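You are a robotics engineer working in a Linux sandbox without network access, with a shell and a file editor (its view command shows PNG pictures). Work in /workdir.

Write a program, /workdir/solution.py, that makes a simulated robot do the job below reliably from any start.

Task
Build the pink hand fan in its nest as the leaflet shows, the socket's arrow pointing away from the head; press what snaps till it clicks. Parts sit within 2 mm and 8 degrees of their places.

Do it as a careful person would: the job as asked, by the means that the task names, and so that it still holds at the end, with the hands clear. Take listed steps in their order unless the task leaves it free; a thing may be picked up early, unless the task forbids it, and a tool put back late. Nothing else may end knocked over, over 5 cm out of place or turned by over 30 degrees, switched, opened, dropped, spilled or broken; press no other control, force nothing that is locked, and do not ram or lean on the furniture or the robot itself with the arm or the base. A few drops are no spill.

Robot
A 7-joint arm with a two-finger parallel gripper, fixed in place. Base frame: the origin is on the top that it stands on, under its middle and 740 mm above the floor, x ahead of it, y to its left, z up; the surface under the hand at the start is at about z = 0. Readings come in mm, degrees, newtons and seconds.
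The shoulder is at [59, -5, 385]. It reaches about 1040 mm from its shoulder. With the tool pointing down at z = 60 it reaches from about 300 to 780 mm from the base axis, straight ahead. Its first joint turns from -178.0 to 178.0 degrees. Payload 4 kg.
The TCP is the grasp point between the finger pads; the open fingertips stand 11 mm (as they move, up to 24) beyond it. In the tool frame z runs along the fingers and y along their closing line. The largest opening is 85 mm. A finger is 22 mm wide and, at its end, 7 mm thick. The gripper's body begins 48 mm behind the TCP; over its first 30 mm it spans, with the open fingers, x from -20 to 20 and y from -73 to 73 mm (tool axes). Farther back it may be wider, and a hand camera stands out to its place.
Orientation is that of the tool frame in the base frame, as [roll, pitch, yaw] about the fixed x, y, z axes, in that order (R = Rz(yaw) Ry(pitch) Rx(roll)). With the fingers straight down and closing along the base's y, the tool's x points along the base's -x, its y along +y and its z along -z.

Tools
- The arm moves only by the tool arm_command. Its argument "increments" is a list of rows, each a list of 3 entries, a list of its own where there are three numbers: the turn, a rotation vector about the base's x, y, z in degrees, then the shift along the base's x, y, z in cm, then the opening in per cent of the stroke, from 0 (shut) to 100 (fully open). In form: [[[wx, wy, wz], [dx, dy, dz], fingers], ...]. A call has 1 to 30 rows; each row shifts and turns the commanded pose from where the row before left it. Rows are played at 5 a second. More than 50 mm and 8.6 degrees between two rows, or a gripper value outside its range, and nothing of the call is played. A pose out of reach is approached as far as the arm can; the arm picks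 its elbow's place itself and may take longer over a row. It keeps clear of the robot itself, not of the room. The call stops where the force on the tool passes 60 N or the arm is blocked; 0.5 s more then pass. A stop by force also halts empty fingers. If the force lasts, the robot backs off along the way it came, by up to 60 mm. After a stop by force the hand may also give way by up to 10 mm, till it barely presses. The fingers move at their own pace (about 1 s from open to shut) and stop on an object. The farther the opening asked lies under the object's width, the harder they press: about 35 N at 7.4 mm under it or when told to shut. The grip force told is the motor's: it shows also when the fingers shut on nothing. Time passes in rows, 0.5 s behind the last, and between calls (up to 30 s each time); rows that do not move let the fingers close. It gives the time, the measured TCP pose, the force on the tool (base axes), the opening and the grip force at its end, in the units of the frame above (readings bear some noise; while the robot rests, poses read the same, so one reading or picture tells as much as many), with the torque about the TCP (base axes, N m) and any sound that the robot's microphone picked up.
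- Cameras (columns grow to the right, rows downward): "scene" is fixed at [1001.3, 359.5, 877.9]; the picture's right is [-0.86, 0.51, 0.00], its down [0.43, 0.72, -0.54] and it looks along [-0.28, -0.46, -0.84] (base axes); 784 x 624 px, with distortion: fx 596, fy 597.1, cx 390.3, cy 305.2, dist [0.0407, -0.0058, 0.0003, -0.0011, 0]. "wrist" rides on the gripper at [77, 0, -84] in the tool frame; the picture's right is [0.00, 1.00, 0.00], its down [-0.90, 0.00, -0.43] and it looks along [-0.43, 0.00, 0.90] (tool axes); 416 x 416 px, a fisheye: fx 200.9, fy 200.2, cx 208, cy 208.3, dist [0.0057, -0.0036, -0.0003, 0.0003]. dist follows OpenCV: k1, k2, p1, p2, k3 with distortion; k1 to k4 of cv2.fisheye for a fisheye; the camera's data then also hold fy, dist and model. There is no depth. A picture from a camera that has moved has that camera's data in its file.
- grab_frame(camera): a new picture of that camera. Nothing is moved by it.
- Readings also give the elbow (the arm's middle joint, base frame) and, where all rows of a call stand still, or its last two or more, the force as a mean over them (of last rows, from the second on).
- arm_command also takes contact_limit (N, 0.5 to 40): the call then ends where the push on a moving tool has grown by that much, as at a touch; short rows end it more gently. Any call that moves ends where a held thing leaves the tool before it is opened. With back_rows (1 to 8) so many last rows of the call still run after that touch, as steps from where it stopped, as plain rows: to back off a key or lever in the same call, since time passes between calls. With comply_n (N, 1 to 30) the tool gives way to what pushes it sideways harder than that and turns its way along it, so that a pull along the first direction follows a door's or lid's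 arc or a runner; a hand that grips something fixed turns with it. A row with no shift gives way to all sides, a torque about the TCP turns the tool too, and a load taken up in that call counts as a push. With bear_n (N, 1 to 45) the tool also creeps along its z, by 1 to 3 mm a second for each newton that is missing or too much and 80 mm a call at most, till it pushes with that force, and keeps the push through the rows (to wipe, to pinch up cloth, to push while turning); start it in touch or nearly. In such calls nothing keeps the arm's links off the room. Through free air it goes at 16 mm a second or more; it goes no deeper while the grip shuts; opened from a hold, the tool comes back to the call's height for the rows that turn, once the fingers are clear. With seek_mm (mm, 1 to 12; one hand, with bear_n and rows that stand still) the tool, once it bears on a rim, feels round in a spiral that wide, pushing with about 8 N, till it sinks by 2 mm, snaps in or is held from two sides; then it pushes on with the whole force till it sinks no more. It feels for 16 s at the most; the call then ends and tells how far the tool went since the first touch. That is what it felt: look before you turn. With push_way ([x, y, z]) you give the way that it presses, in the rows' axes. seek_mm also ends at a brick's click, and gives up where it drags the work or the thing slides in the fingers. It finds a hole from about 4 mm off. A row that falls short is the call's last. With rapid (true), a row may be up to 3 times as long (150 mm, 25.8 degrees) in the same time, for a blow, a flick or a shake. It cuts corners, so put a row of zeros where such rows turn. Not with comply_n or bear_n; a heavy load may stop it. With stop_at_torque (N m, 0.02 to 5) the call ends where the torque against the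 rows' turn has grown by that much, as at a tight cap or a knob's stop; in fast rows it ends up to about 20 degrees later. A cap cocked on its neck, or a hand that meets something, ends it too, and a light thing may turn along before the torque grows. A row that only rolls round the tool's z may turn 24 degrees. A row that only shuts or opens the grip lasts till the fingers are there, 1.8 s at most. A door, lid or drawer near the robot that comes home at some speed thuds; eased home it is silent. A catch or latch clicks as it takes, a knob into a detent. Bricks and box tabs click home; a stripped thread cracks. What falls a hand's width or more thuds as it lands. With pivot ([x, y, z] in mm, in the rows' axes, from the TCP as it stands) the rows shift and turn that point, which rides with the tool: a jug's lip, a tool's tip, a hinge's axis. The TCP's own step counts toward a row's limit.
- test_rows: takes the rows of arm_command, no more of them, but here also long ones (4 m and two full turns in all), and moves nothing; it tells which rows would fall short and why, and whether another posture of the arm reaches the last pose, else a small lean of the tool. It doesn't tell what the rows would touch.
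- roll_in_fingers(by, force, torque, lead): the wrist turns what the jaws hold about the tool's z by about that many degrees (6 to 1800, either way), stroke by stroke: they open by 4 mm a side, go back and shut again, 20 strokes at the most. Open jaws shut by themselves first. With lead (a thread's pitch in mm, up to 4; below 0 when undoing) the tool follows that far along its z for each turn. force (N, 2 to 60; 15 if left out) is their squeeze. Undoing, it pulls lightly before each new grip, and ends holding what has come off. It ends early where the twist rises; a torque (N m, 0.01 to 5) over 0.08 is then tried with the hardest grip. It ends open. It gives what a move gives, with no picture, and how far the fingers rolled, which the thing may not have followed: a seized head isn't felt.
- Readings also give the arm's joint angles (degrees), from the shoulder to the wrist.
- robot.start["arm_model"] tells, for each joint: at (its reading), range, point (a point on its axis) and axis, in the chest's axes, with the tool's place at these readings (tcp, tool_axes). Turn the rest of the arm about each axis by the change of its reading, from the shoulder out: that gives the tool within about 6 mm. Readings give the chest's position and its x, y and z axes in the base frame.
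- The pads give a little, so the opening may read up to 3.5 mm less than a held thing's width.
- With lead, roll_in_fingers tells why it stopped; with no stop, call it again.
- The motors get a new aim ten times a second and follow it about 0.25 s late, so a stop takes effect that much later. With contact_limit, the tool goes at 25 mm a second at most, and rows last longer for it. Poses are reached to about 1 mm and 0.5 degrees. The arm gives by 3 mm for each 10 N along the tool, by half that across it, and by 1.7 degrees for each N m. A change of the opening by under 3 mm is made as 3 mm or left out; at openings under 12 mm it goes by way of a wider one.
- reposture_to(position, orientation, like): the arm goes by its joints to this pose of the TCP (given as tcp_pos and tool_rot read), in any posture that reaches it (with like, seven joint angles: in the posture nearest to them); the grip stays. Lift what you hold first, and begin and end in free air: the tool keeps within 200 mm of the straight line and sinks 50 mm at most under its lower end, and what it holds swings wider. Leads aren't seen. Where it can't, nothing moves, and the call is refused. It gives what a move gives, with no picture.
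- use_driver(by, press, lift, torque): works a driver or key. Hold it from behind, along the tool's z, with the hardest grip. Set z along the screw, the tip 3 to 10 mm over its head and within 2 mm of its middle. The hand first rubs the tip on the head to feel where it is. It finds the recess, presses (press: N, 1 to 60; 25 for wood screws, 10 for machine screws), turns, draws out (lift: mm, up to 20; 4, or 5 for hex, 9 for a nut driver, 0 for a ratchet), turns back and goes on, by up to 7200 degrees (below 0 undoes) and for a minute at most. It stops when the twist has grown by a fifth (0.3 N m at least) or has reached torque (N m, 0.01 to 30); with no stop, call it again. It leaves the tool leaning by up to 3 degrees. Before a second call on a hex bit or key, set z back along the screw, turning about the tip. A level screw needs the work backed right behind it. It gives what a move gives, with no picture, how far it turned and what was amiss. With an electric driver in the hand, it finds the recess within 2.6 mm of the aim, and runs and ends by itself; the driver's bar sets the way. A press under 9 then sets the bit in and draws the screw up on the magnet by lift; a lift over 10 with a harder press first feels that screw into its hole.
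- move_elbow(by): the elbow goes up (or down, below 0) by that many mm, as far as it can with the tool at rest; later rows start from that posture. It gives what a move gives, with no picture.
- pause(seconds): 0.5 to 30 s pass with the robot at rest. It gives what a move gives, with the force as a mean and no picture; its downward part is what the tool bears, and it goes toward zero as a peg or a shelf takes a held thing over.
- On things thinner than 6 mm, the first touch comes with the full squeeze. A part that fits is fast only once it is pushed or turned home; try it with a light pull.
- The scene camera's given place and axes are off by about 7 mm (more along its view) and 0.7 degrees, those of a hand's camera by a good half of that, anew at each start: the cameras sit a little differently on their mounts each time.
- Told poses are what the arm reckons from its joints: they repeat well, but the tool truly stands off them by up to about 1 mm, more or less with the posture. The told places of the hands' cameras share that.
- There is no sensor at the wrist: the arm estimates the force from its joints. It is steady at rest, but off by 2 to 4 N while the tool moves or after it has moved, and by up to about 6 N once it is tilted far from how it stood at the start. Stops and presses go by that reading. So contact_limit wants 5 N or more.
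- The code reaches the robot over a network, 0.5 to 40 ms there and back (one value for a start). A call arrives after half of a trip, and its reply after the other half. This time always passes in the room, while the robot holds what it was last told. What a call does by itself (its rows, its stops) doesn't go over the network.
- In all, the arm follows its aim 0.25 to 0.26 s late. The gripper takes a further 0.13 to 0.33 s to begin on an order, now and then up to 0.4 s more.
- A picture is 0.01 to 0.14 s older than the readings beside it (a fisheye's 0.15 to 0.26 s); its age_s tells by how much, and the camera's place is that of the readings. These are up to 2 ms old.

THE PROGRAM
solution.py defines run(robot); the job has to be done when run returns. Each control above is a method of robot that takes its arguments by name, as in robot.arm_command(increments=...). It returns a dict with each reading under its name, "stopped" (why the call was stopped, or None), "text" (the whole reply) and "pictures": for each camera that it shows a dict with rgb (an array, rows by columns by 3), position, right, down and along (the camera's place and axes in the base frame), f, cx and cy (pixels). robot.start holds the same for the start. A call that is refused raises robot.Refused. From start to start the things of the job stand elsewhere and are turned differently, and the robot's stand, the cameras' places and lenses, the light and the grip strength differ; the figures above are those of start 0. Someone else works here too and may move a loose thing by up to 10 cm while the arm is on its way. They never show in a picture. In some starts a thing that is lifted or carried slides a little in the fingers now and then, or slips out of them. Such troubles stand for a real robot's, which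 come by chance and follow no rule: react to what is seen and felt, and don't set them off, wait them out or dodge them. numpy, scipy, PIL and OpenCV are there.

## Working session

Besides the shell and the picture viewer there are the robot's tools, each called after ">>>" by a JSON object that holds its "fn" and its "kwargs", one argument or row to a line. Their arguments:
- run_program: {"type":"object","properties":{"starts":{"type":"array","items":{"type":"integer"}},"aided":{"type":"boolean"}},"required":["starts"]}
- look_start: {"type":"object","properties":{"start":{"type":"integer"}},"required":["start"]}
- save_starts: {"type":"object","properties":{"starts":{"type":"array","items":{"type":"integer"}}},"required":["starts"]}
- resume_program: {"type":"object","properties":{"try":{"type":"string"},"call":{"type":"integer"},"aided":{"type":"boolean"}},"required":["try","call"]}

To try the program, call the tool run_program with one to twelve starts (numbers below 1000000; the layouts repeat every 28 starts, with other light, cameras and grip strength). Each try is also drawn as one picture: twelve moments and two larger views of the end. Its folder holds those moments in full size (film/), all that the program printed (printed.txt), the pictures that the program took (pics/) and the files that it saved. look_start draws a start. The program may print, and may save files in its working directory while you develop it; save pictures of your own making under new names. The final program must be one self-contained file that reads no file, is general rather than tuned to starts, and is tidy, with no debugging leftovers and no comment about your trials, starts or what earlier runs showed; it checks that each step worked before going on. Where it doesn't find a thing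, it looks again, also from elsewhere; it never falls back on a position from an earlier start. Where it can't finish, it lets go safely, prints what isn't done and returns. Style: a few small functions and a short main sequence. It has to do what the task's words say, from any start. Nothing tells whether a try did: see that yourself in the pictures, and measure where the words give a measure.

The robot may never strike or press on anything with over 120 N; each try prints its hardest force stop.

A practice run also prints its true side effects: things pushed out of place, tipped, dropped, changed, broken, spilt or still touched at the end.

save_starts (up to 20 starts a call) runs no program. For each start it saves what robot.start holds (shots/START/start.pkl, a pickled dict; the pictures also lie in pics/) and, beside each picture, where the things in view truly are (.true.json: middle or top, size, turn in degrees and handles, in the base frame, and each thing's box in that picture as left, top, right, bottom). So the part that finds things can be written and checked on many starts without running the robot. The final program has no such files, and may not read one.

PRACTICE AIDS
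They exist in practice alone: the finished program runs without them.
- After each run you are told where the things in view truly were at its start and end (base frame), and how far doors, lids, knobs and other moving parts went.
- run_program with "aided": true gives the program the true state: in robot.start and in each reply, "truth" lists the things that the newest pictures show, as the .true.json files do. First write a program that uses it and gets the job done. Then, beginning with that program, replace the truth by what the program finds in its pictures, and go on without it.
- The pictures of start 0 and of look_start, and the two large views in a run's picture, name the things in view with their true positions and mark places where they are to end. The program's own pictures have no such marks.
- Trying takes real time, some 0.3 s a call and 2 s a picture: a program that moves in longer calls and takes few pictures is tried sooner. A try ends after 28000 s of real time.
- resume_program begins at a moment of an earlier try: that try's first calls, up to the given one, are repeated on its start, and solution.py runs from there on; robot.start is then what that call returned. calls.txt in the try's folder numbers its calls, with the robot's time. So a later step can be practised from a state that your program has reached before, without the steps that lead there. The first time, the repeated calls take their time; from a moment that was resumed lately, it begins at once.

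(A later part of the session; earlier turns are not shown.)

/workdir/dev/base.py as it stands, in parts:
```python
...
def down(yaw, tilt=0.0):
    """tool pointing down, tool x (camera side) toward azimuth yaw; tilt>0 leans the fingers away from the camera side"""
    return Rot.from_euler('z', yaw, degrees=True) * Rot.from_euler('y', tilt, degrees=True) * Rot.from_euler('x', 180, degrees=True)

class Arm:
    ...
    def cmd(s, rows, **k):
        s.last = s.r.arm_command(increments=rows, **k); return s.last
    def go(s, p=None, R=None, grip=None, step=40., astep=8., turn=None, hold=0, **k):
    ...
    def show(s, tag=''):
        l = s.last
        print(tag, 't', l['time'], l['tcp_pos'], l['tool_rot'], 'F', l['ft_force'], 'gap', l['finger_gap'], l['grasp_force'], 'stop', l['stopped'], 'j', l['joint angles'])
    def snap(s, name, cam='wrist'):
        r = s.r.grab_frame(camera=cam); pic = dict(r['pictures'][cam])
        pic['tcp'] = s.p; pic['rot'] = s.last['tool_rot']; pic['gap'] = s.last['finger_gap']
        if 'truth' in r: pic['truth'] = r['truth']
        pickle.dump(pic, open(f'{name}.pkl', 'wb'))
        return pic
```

View /workdir/v/a.png

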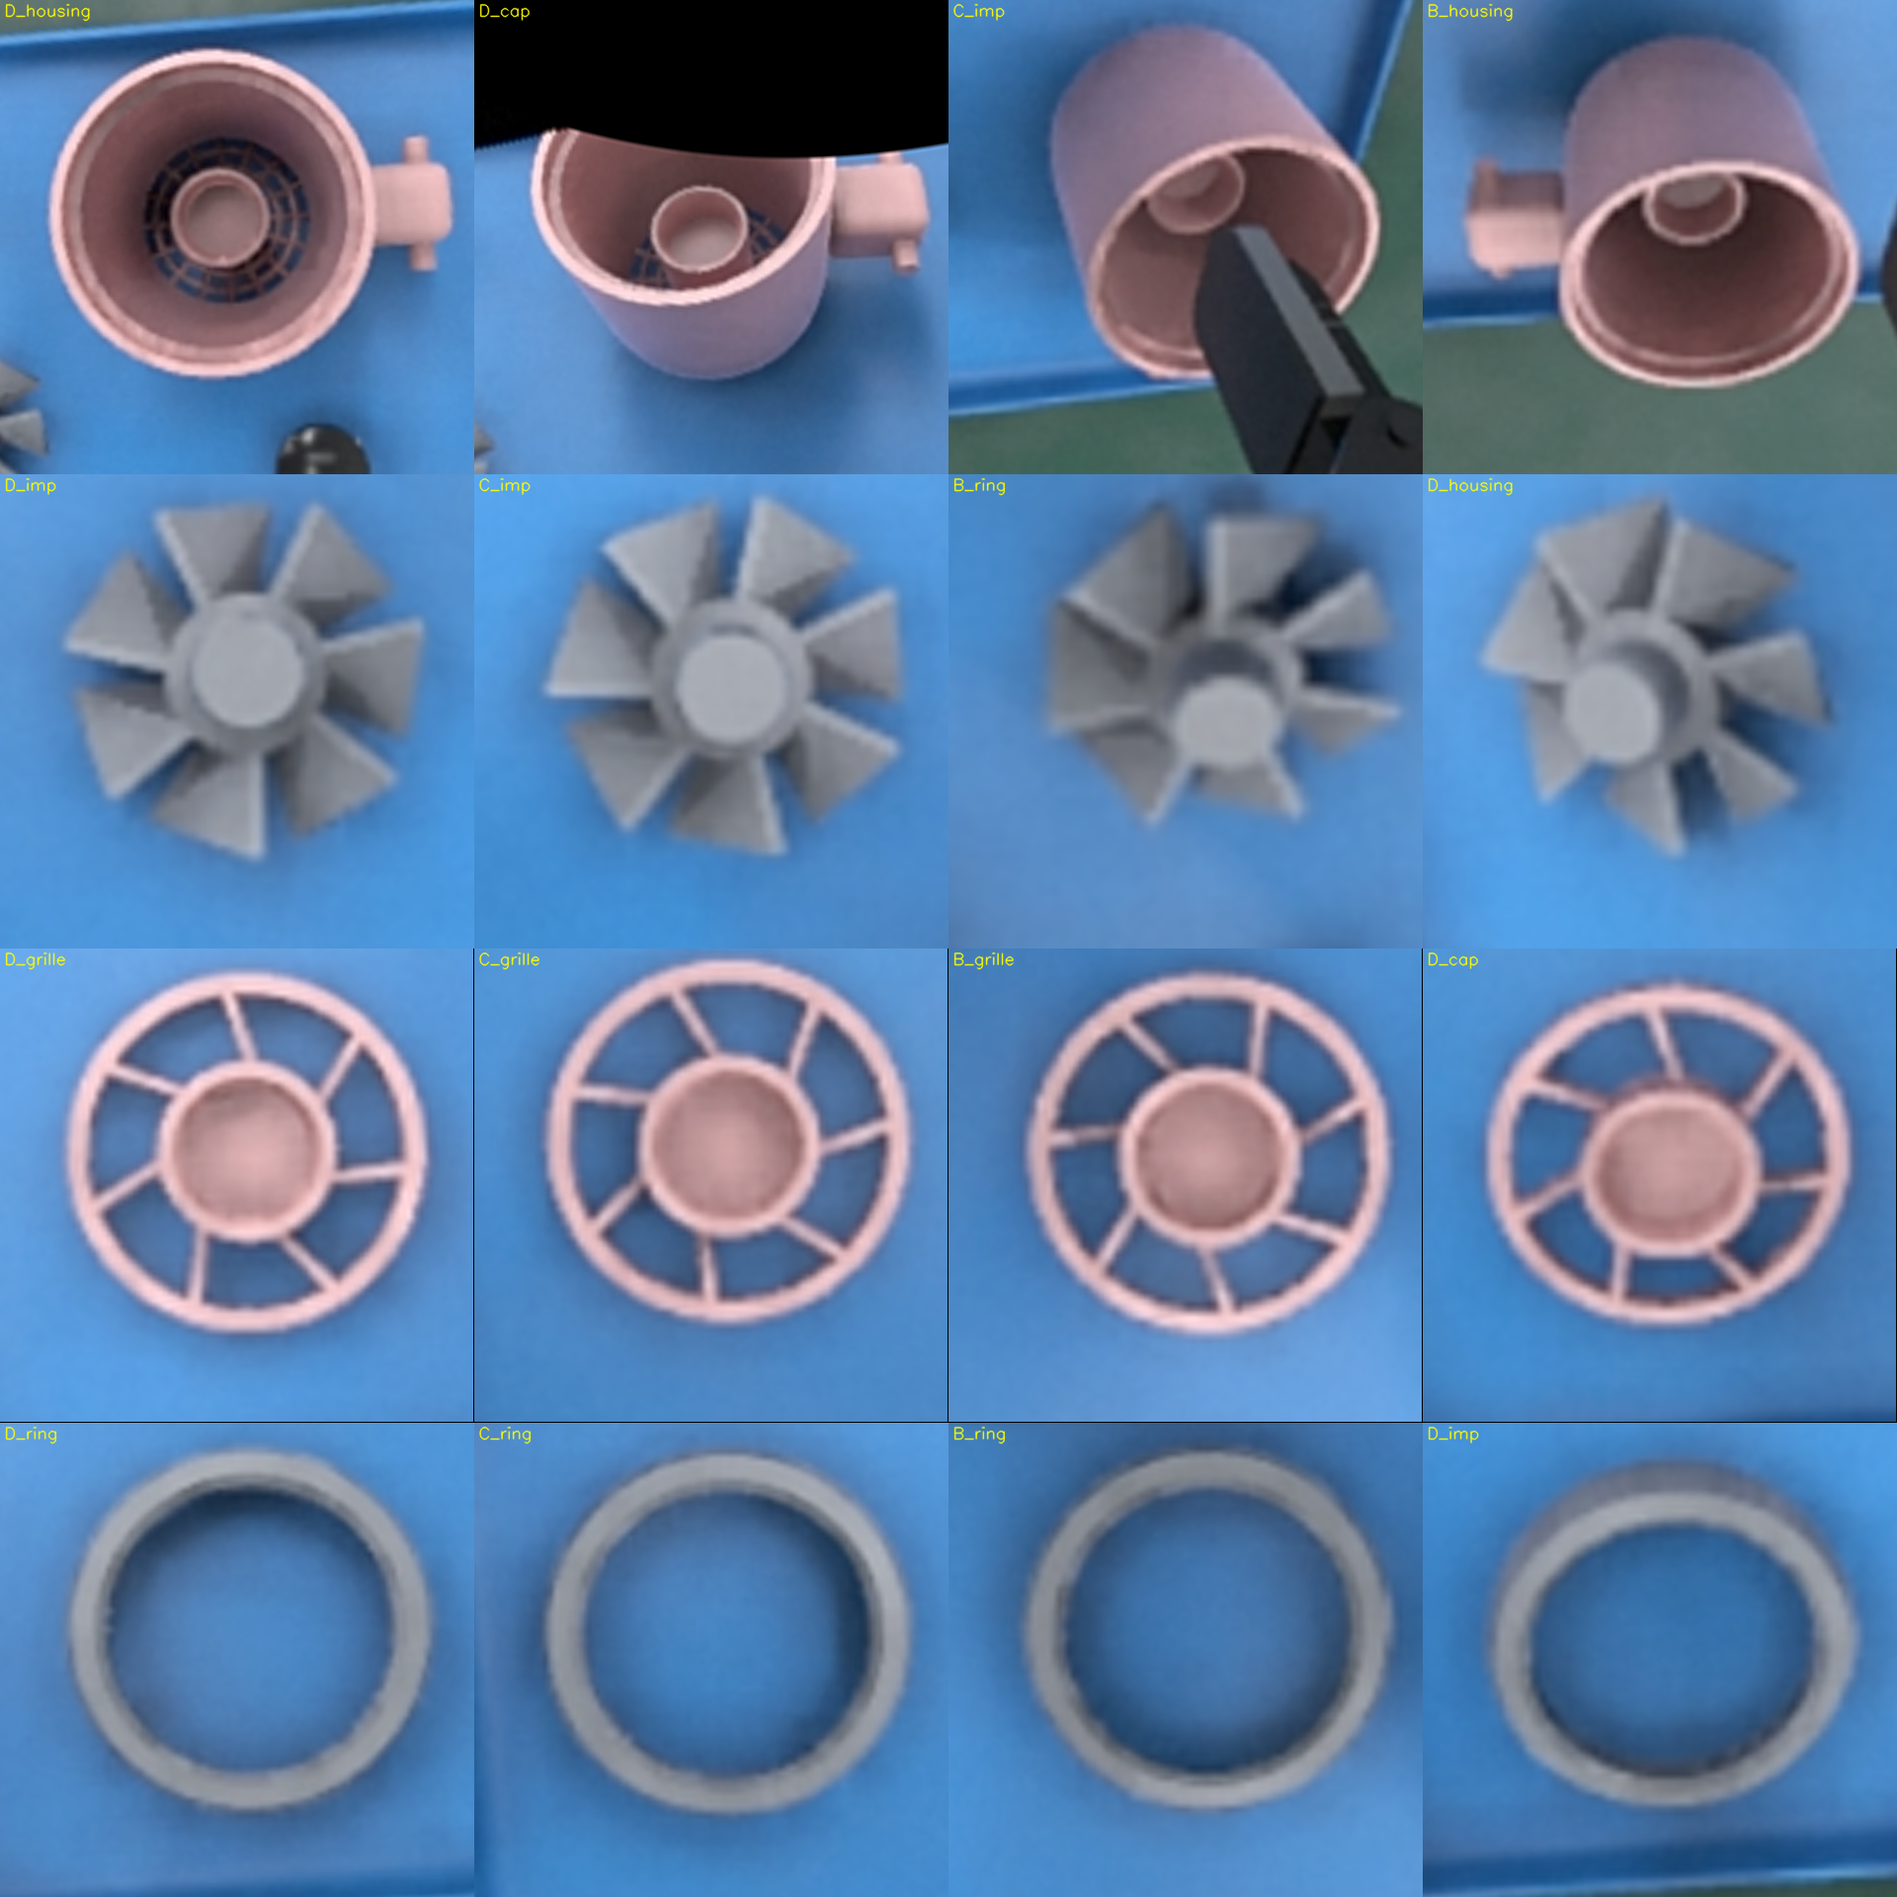

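View /workdir/v/b.png

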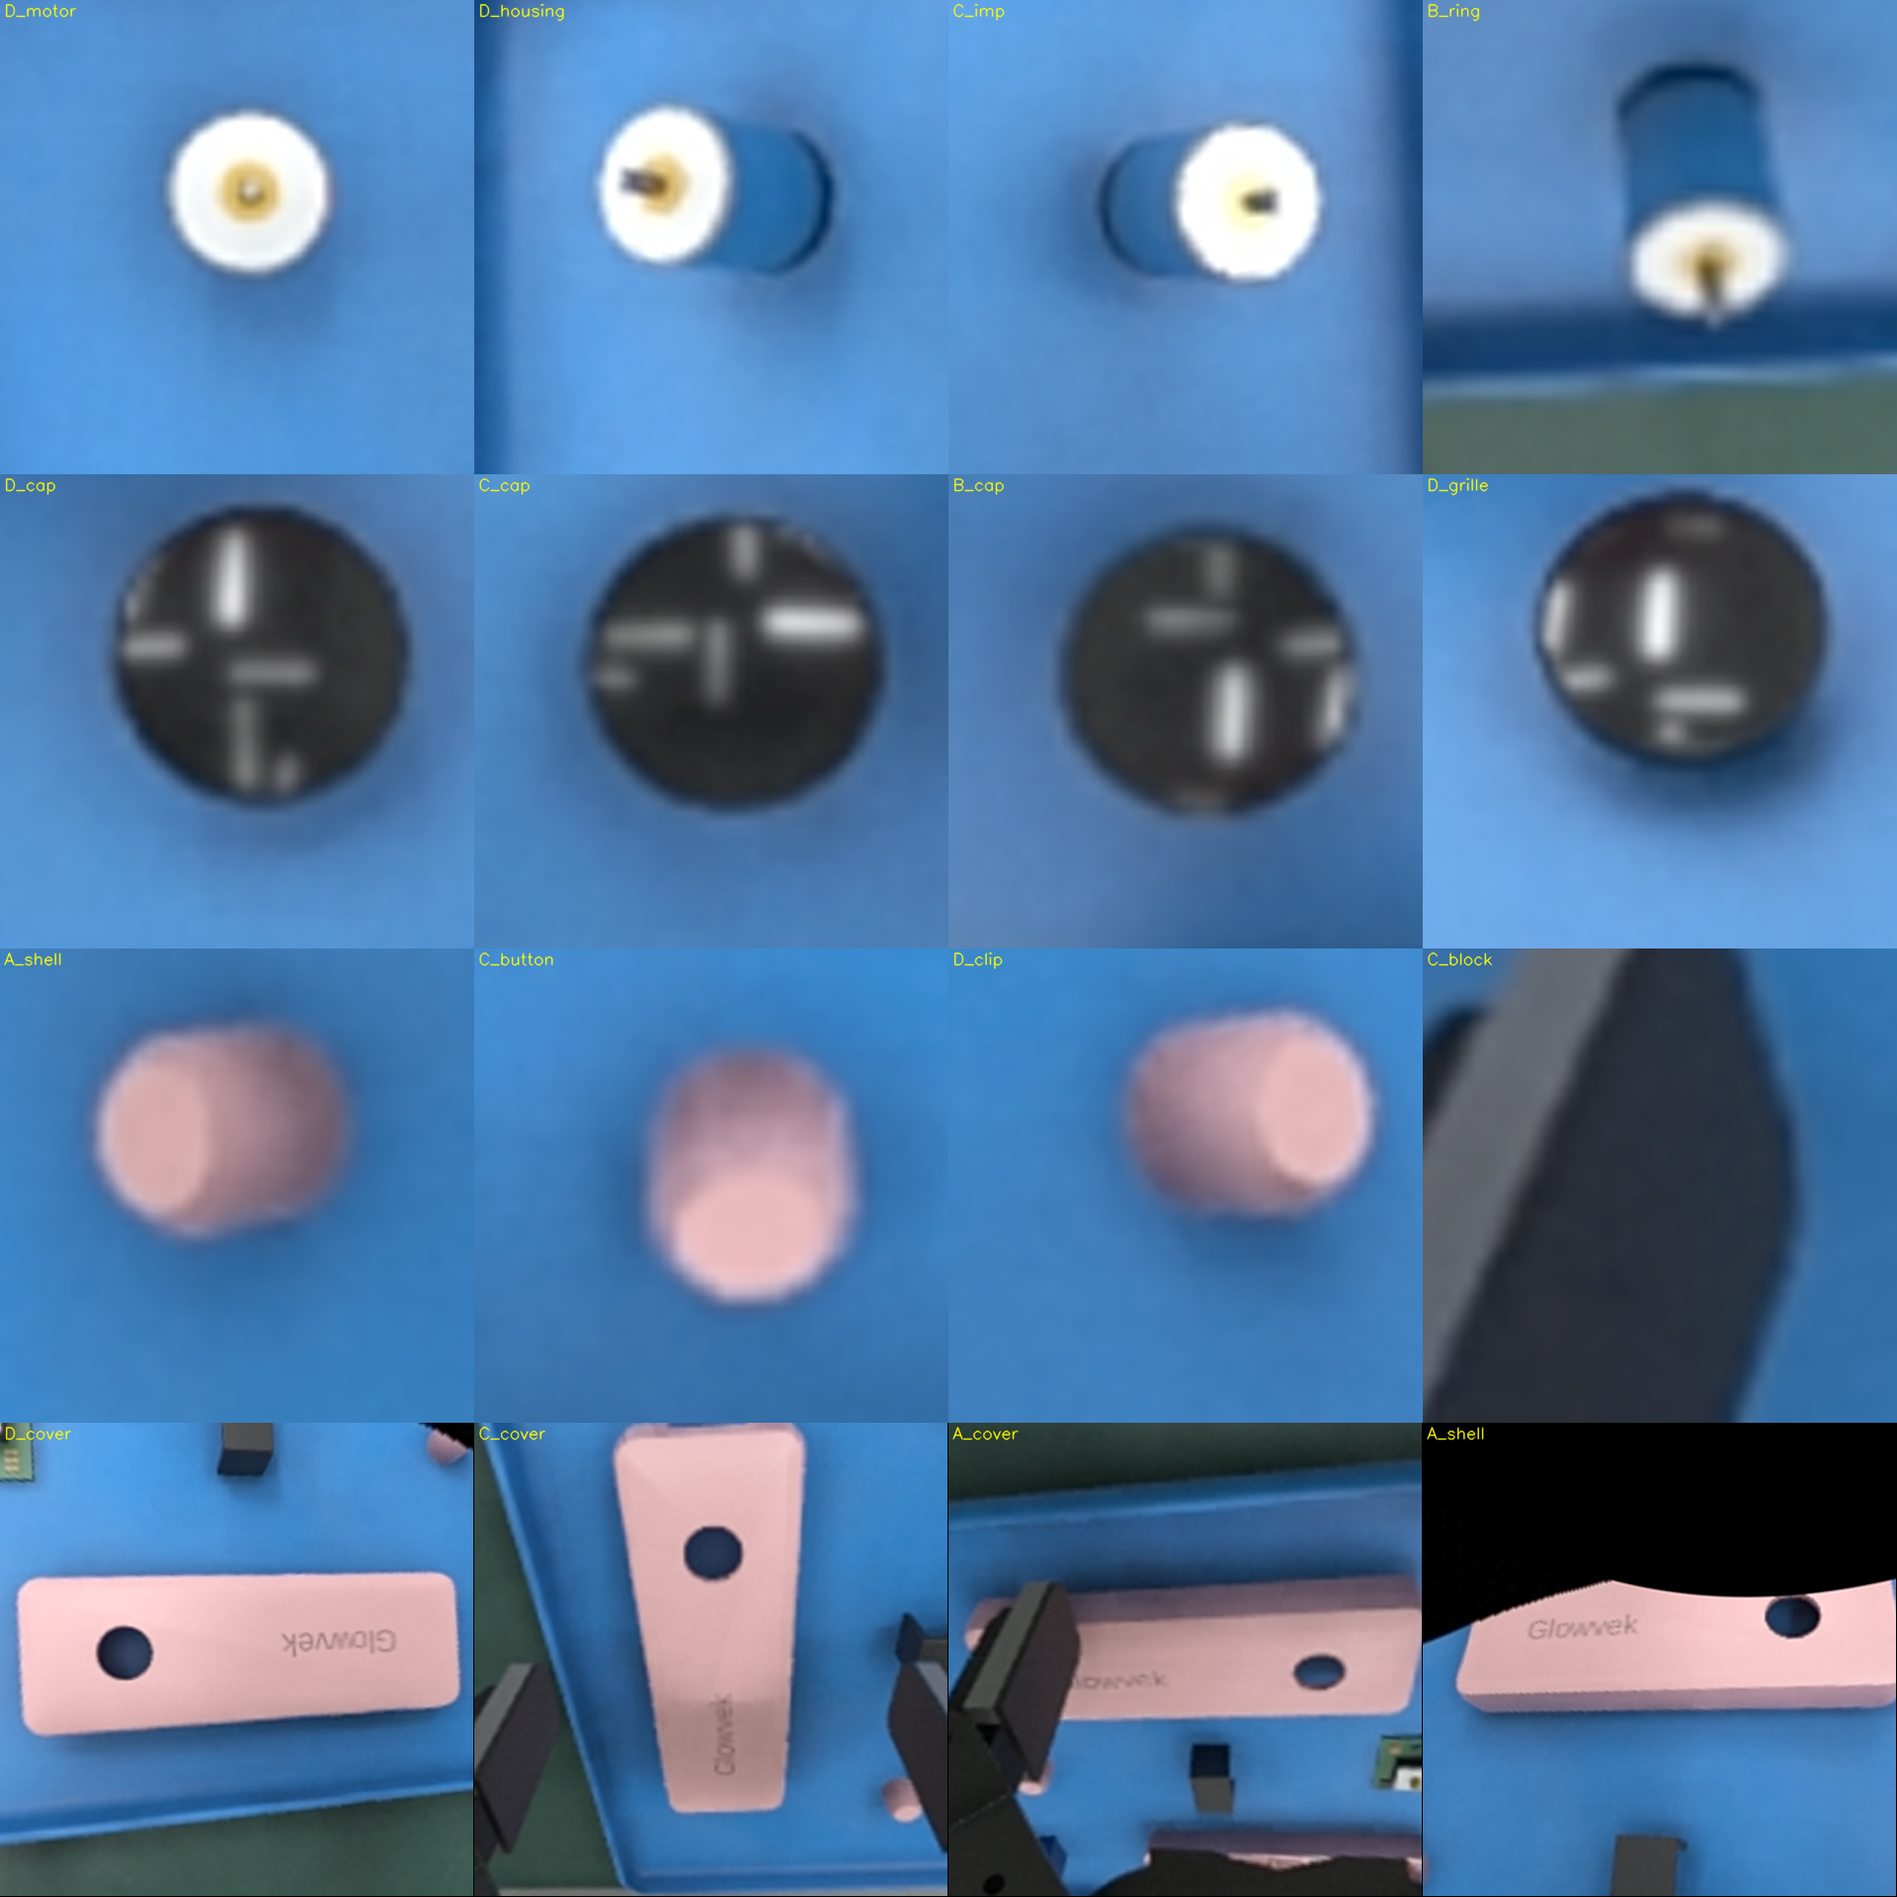

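View /workdir/v/c.png

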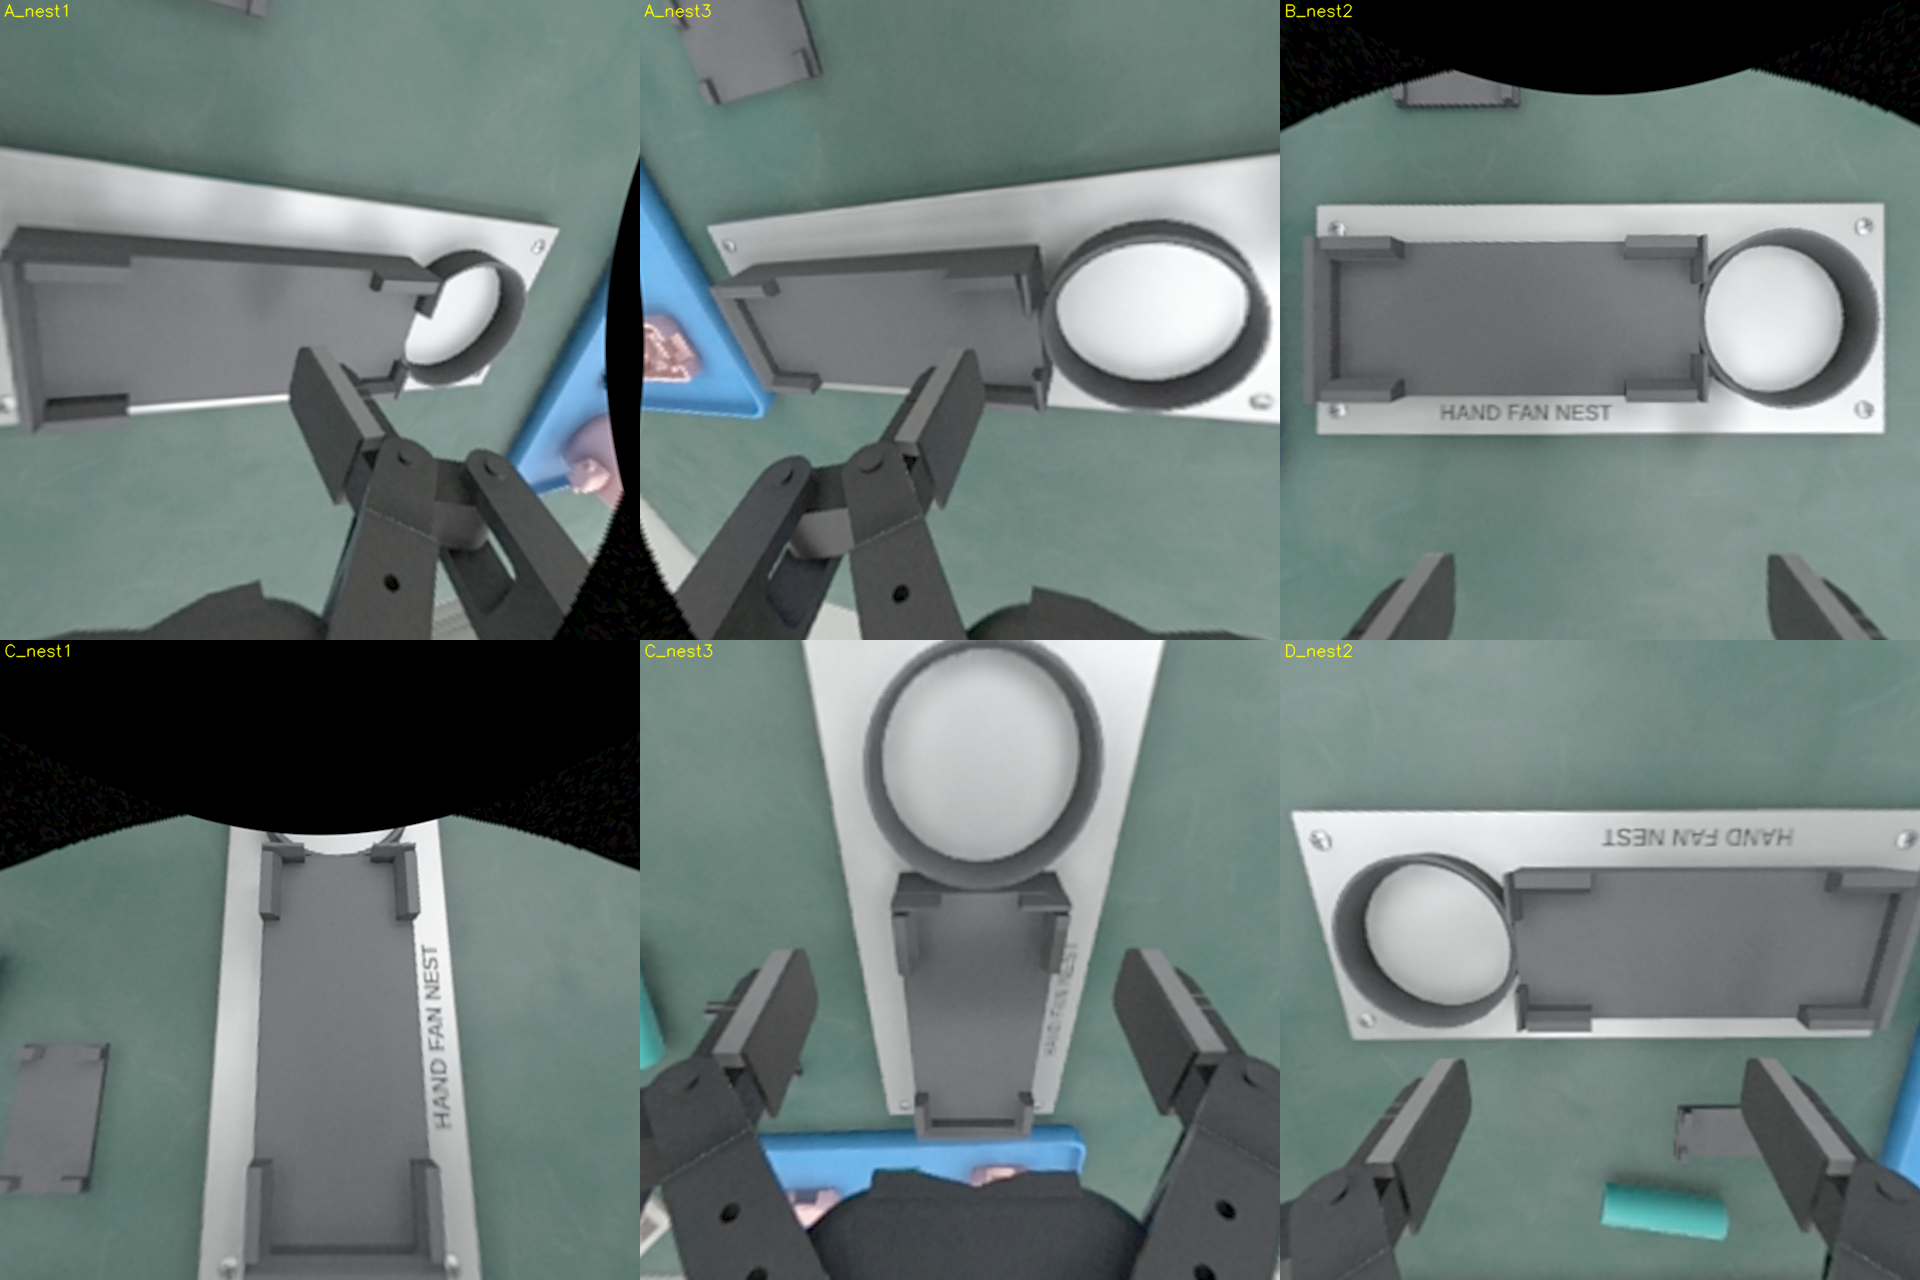

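```bash
cd /workdir; cat > dev/e3.py <<'EOF'
def run(robot):
    a = Arm(robot)
    Z=[0,0,0]
    a.go([560,40,300]); a.show()
    t=time.time()
    r=robot.reposture_to(position=[560,40,200],orientation=[180,0,90],like=[4,40,0,80,0,60,95]); a.last=r; print(time.time()-t); a.show('repost'); print(r['text'])
    a.go([560,40,60]); a.show()
    for i in range(3): a.cmd([[Z,Z,100]]); a.show('zero')
    for i in range(6): a.cmd([[Z,[0.02,0,0],100]]); a.show('x+.2')
    for i in range(6): a.cmd([[Z,[0,-0.02,0],100]]); a.show('y-.2')
    for i in range(4): a.cmd([[Z,[0,0,-0.02],100]]); a.show('z-.2')
    for i in range(4): a.cmd([[[0,0,.2],Z,100]]); a.show('yaw+.2')
    for i in range(3):
        a.cmd([[Z,[3,0,0],100]]); a.show('x+30'); a.cmd([[Z,Z,100]]); a.show('   zero');a.cmd([[Z,[-3,0,0],100]]); a.show('x-30'); a.last=robot.pause(seconds=1); a.show('   pause')
    for i in range(4): a.go([570,45,50],down(90)); a.show('goto')
    for g in (100,75,50,30,15,0):
        a.go([570,45,40],down(90),grip=g,hold=3); a.show(f'g{g}'); a.snap(f'F{g}')
        r=a.go([570,45,5],step=2,contact_limit=6); a.show('  touch'); print(r['text'].split('\n')[0:3], r.keys() if g==100 else '')
        a.last=robot.pause(seconds=.5); a.show('  pause')
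        a.cmd([[Z,[0,0,-.1],g]]); a.show('  1 more');a.cmd([[Z,[0,0,-.1],g]]); a.show('  1 more')
    a.go([570,45,60])
    print(robot.test_rows(increments=[[Z,[20,10,0],100],[Z,[5,0,0],100]]))
    a.last=robot.move_elbow(by=100); a.show('elbow'); print(a.last['text'])
EOF
cat dev/base.py dev/e3.py > solution.py
```

```text
(no output)
```

>>> {"fn": "run_program", "kwargs": {
  "starts": [0]
}}

```text
start 0: the program ran to its end; ended at 89 s after 81 calls; force stops 0; side effects: none; picture: runs/006_start0/film.png
truly, at the start (base frame, mm): ribbed handle shell middle [688.0, -318.0, 11.0], turned 93.0 degrees; charging socket block middle [693.0, -428.0, 14.0], turned 93.0 degrees; fan battery cell middle [514.0, -111.0, 9.0], turned 78.0 degrees; switch board middle [618.0, -277.0, 10.0], turned 93.0 degrees; head housing middle [778.0, 170.0, 31.0], turned 94.0 degrees; small motor middle [787.0, 266.0, 19.0], turned 94.0 degrees; front grille middle [649.0, 149.0, 8.0], turned 94.0 degrees; cell clip middle [621.0, -347.0, 11.0], turned 93.0 degrees; button cap middle [624.0, -416.0, 10.0], turned 93.0 degrees; loose impeller middle [723.0, 248.0, 12.0], turned 94.0 degrees; display cap middle [714.0, 156.0, 8.0], turned 94.0 degrees; front ring middle [640.0, 239.0, 9.0], turned 94.0 degrees; handle cover middle [556.0, -349.0, 13.0], turned 93.0 degrees; hand fan leaflet middle [341.0, -136.0, 133.0], turned 89.0 degrees; handle parts tray middle [624.0, -346.0, 7.0], turned 93.0 degrees
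truly, at the end (base frame, mm): ribbed handle shell middle [688.0, -318.0, 11.0], turned 93.0 degrees; charging socket block middle [693.0, -428.0, 14.0], turned 93.0 degrees; fan battery cell middle [514.0, -111.0, 9.0], turned 78.0 degrees; switch board middle [618.0, -277.0, 10.0], turned 93.0 degrees; head housing middle [778.0, 170.0, 31.0], turned 94.0 degrees; small motor middle [787.0, 266.0, 19.0], turned 94.0 degrees; front grille middle [649.0, 149.0, 8.0], turned 94.0 degrees; cell clip middle [621.0, -347.0, 11.0], turned 93.0 degrees; button cap middle [624.0, -416.0, 10.0], turned 93.0 degrees; loose impeller middle [723.0, 248.0, 12.0], turned 94.0 degrees; display cap middle [714.0, 156.0, 8.0], turned 94.0 degrees; front ring middle [640.0, 239.0, 9.0], turned 94.0 degrees; handle cover middle [556.0, -349.0, 13.0], turned 93.0 degrees; head parts tray middle [711.0, 198.0, 7.0], turned 94.0 degrees; hand fan leaflet middle [341.0, -136.0, 133.0], turned 89.0 degrees; boxed wrist strap middle [334.0, 246.0, 14.0], turned 90.0 degrees
.9]
['time: 79.3', 'tcp_pos: [570.1, 44.9, 23.9]', 'tool_rot: [-179.9, -0.2, 89.9]'] 
  pause t 80.3 [570.1, 44.9, 23.9] [-179.9, -0.2, 89.9] F [0.2, 0.2, 1.7] gap 12.5 0.1 stop None j [3.7, 58.2, -1.8, 92.3, 2.7, 29.6, 82.9]
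  1 more t 81.0 [570.1, 44.9, 23.9] [-179.9, -0.2, 89.9] F [-0.4, 0.1, 3.7] gap 12.5 0.1 stop None j [3.7, 58.2, -1.8, 92.3, 2.7, 29.6, 82.9]
  1 more t 81.7 [570.1, 45.0, 23.9] [-179.9, -0.1, 89.9] F [-1.2, 0.0, 5.9] gap 12.5 0.0 stop None j [3.7, 58.2, -1.8, 92.3, 2.7, 29.6, 82.8]
g0 t 83.0 [569.2, 44.6, 38.0] [179.8, -0.1, 89.9] F [-0.5, -1.1, -0.3] gap 0.0 27.2 stop None j [3.6, 56.4, -1.9, 93.0, 2.9, 30.4, 82.7]
  touch t 85.5 [569.1, 45.0, 23.7] [179.8, -0.1, 89.9] F [-1.7, 0.1, 1.5] gap 0.0 26.9 stop stopped in row 10: the force on the tool changed by as much as was asked; the commanded pose now lies on the row's line, as far along as the tool got j [3.7, 58.1, -1.9, 92.8, 3.1, 29.0, 82.5]
['time: 85.5', 'tcp_pos: [569.1, 45.0, 23.7]', 'tool_rot: [179.8, -0.1, 89.9]'] 
  pause t 86.5 [569.1, 45.0, 23.8] [179.8, -0.1, 89.9] F [-1.6, 0.0, 1.3] gap 0.0 27.0 stop None j [3.7, 58.1, -1.9, 92.8, 3.1, 29.0, 82.5]
  1 more t 87.2 [569.1, 45.0, 23.7] [179.8, -0.1, 89.9] F [-2.3, 0.0, 3.5] gap 0.0 27.9 stop None j [3.7, 58.1, -1.9, 92.8, 3.1, 29.0, 82.5]
  1 more t 87.9 [569.1, 45.0, 23.7] [179.8, -0.1, 89.9] F [-3.0, -0.1, 5.7] gap 0.0 27.1 stop None j [3.7, 58.1, -1.9, 92.7, 3.1, 29.0, 82.4]
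{'stopped': None, 'text': 'would fall short: row 2 (row 2: joint 4 at its end (1 is at the shoulder); short by 39.0 mm and 0.0 degrees; no clear posture reaches the last pose from here; it does with the tool turned by [21.0, -21.0, 0.0] degrees about the base axes)', 'would fall short': 'row 2 (row 2: joint 4 at its end (1 is at the shoulder); short by 39.0 mm and 0.0 degrees; no clear posture reaches the last pose from here; it does with the tool turned by [21.0, -21.0, 0.0] degrees about the base axes)', 'pictures': {}}
elbow t 89.4 [570.5, 45.0, 58.2] [179.8, -0.1, 89.9] F [-0.5, -0.7, 0.2] gap 0.0 27.3 stop None j [3.4, 54.2, -2.3, 93.0, 3.3, 32.7, 82.3]
time: 89.4
tcp_pos: [570.5, 45.0, 58.2]
tool_rot: [179.8, -0.1, 89.9]
ft_force: [-0.5, -0.7, 0.2]
moment: [0.14, -0.22, 0.09]
finger_gap: 0.0
grasp_force: 27.3
joint angles: [3.4, 54.2, -2.3, 93.0, 3.3, 32.7, 82.3]
elbow: [400.9, 14.9, 631.0]
out of reach, approached as far as the arm can: row 1
chest position: [-0.1, -0.2, 384.7]
chest axes: [[1.0, 0.0, 0.0], [0.0, 1.0, 0.0], [0.0, 0.0, 1.0]]
```

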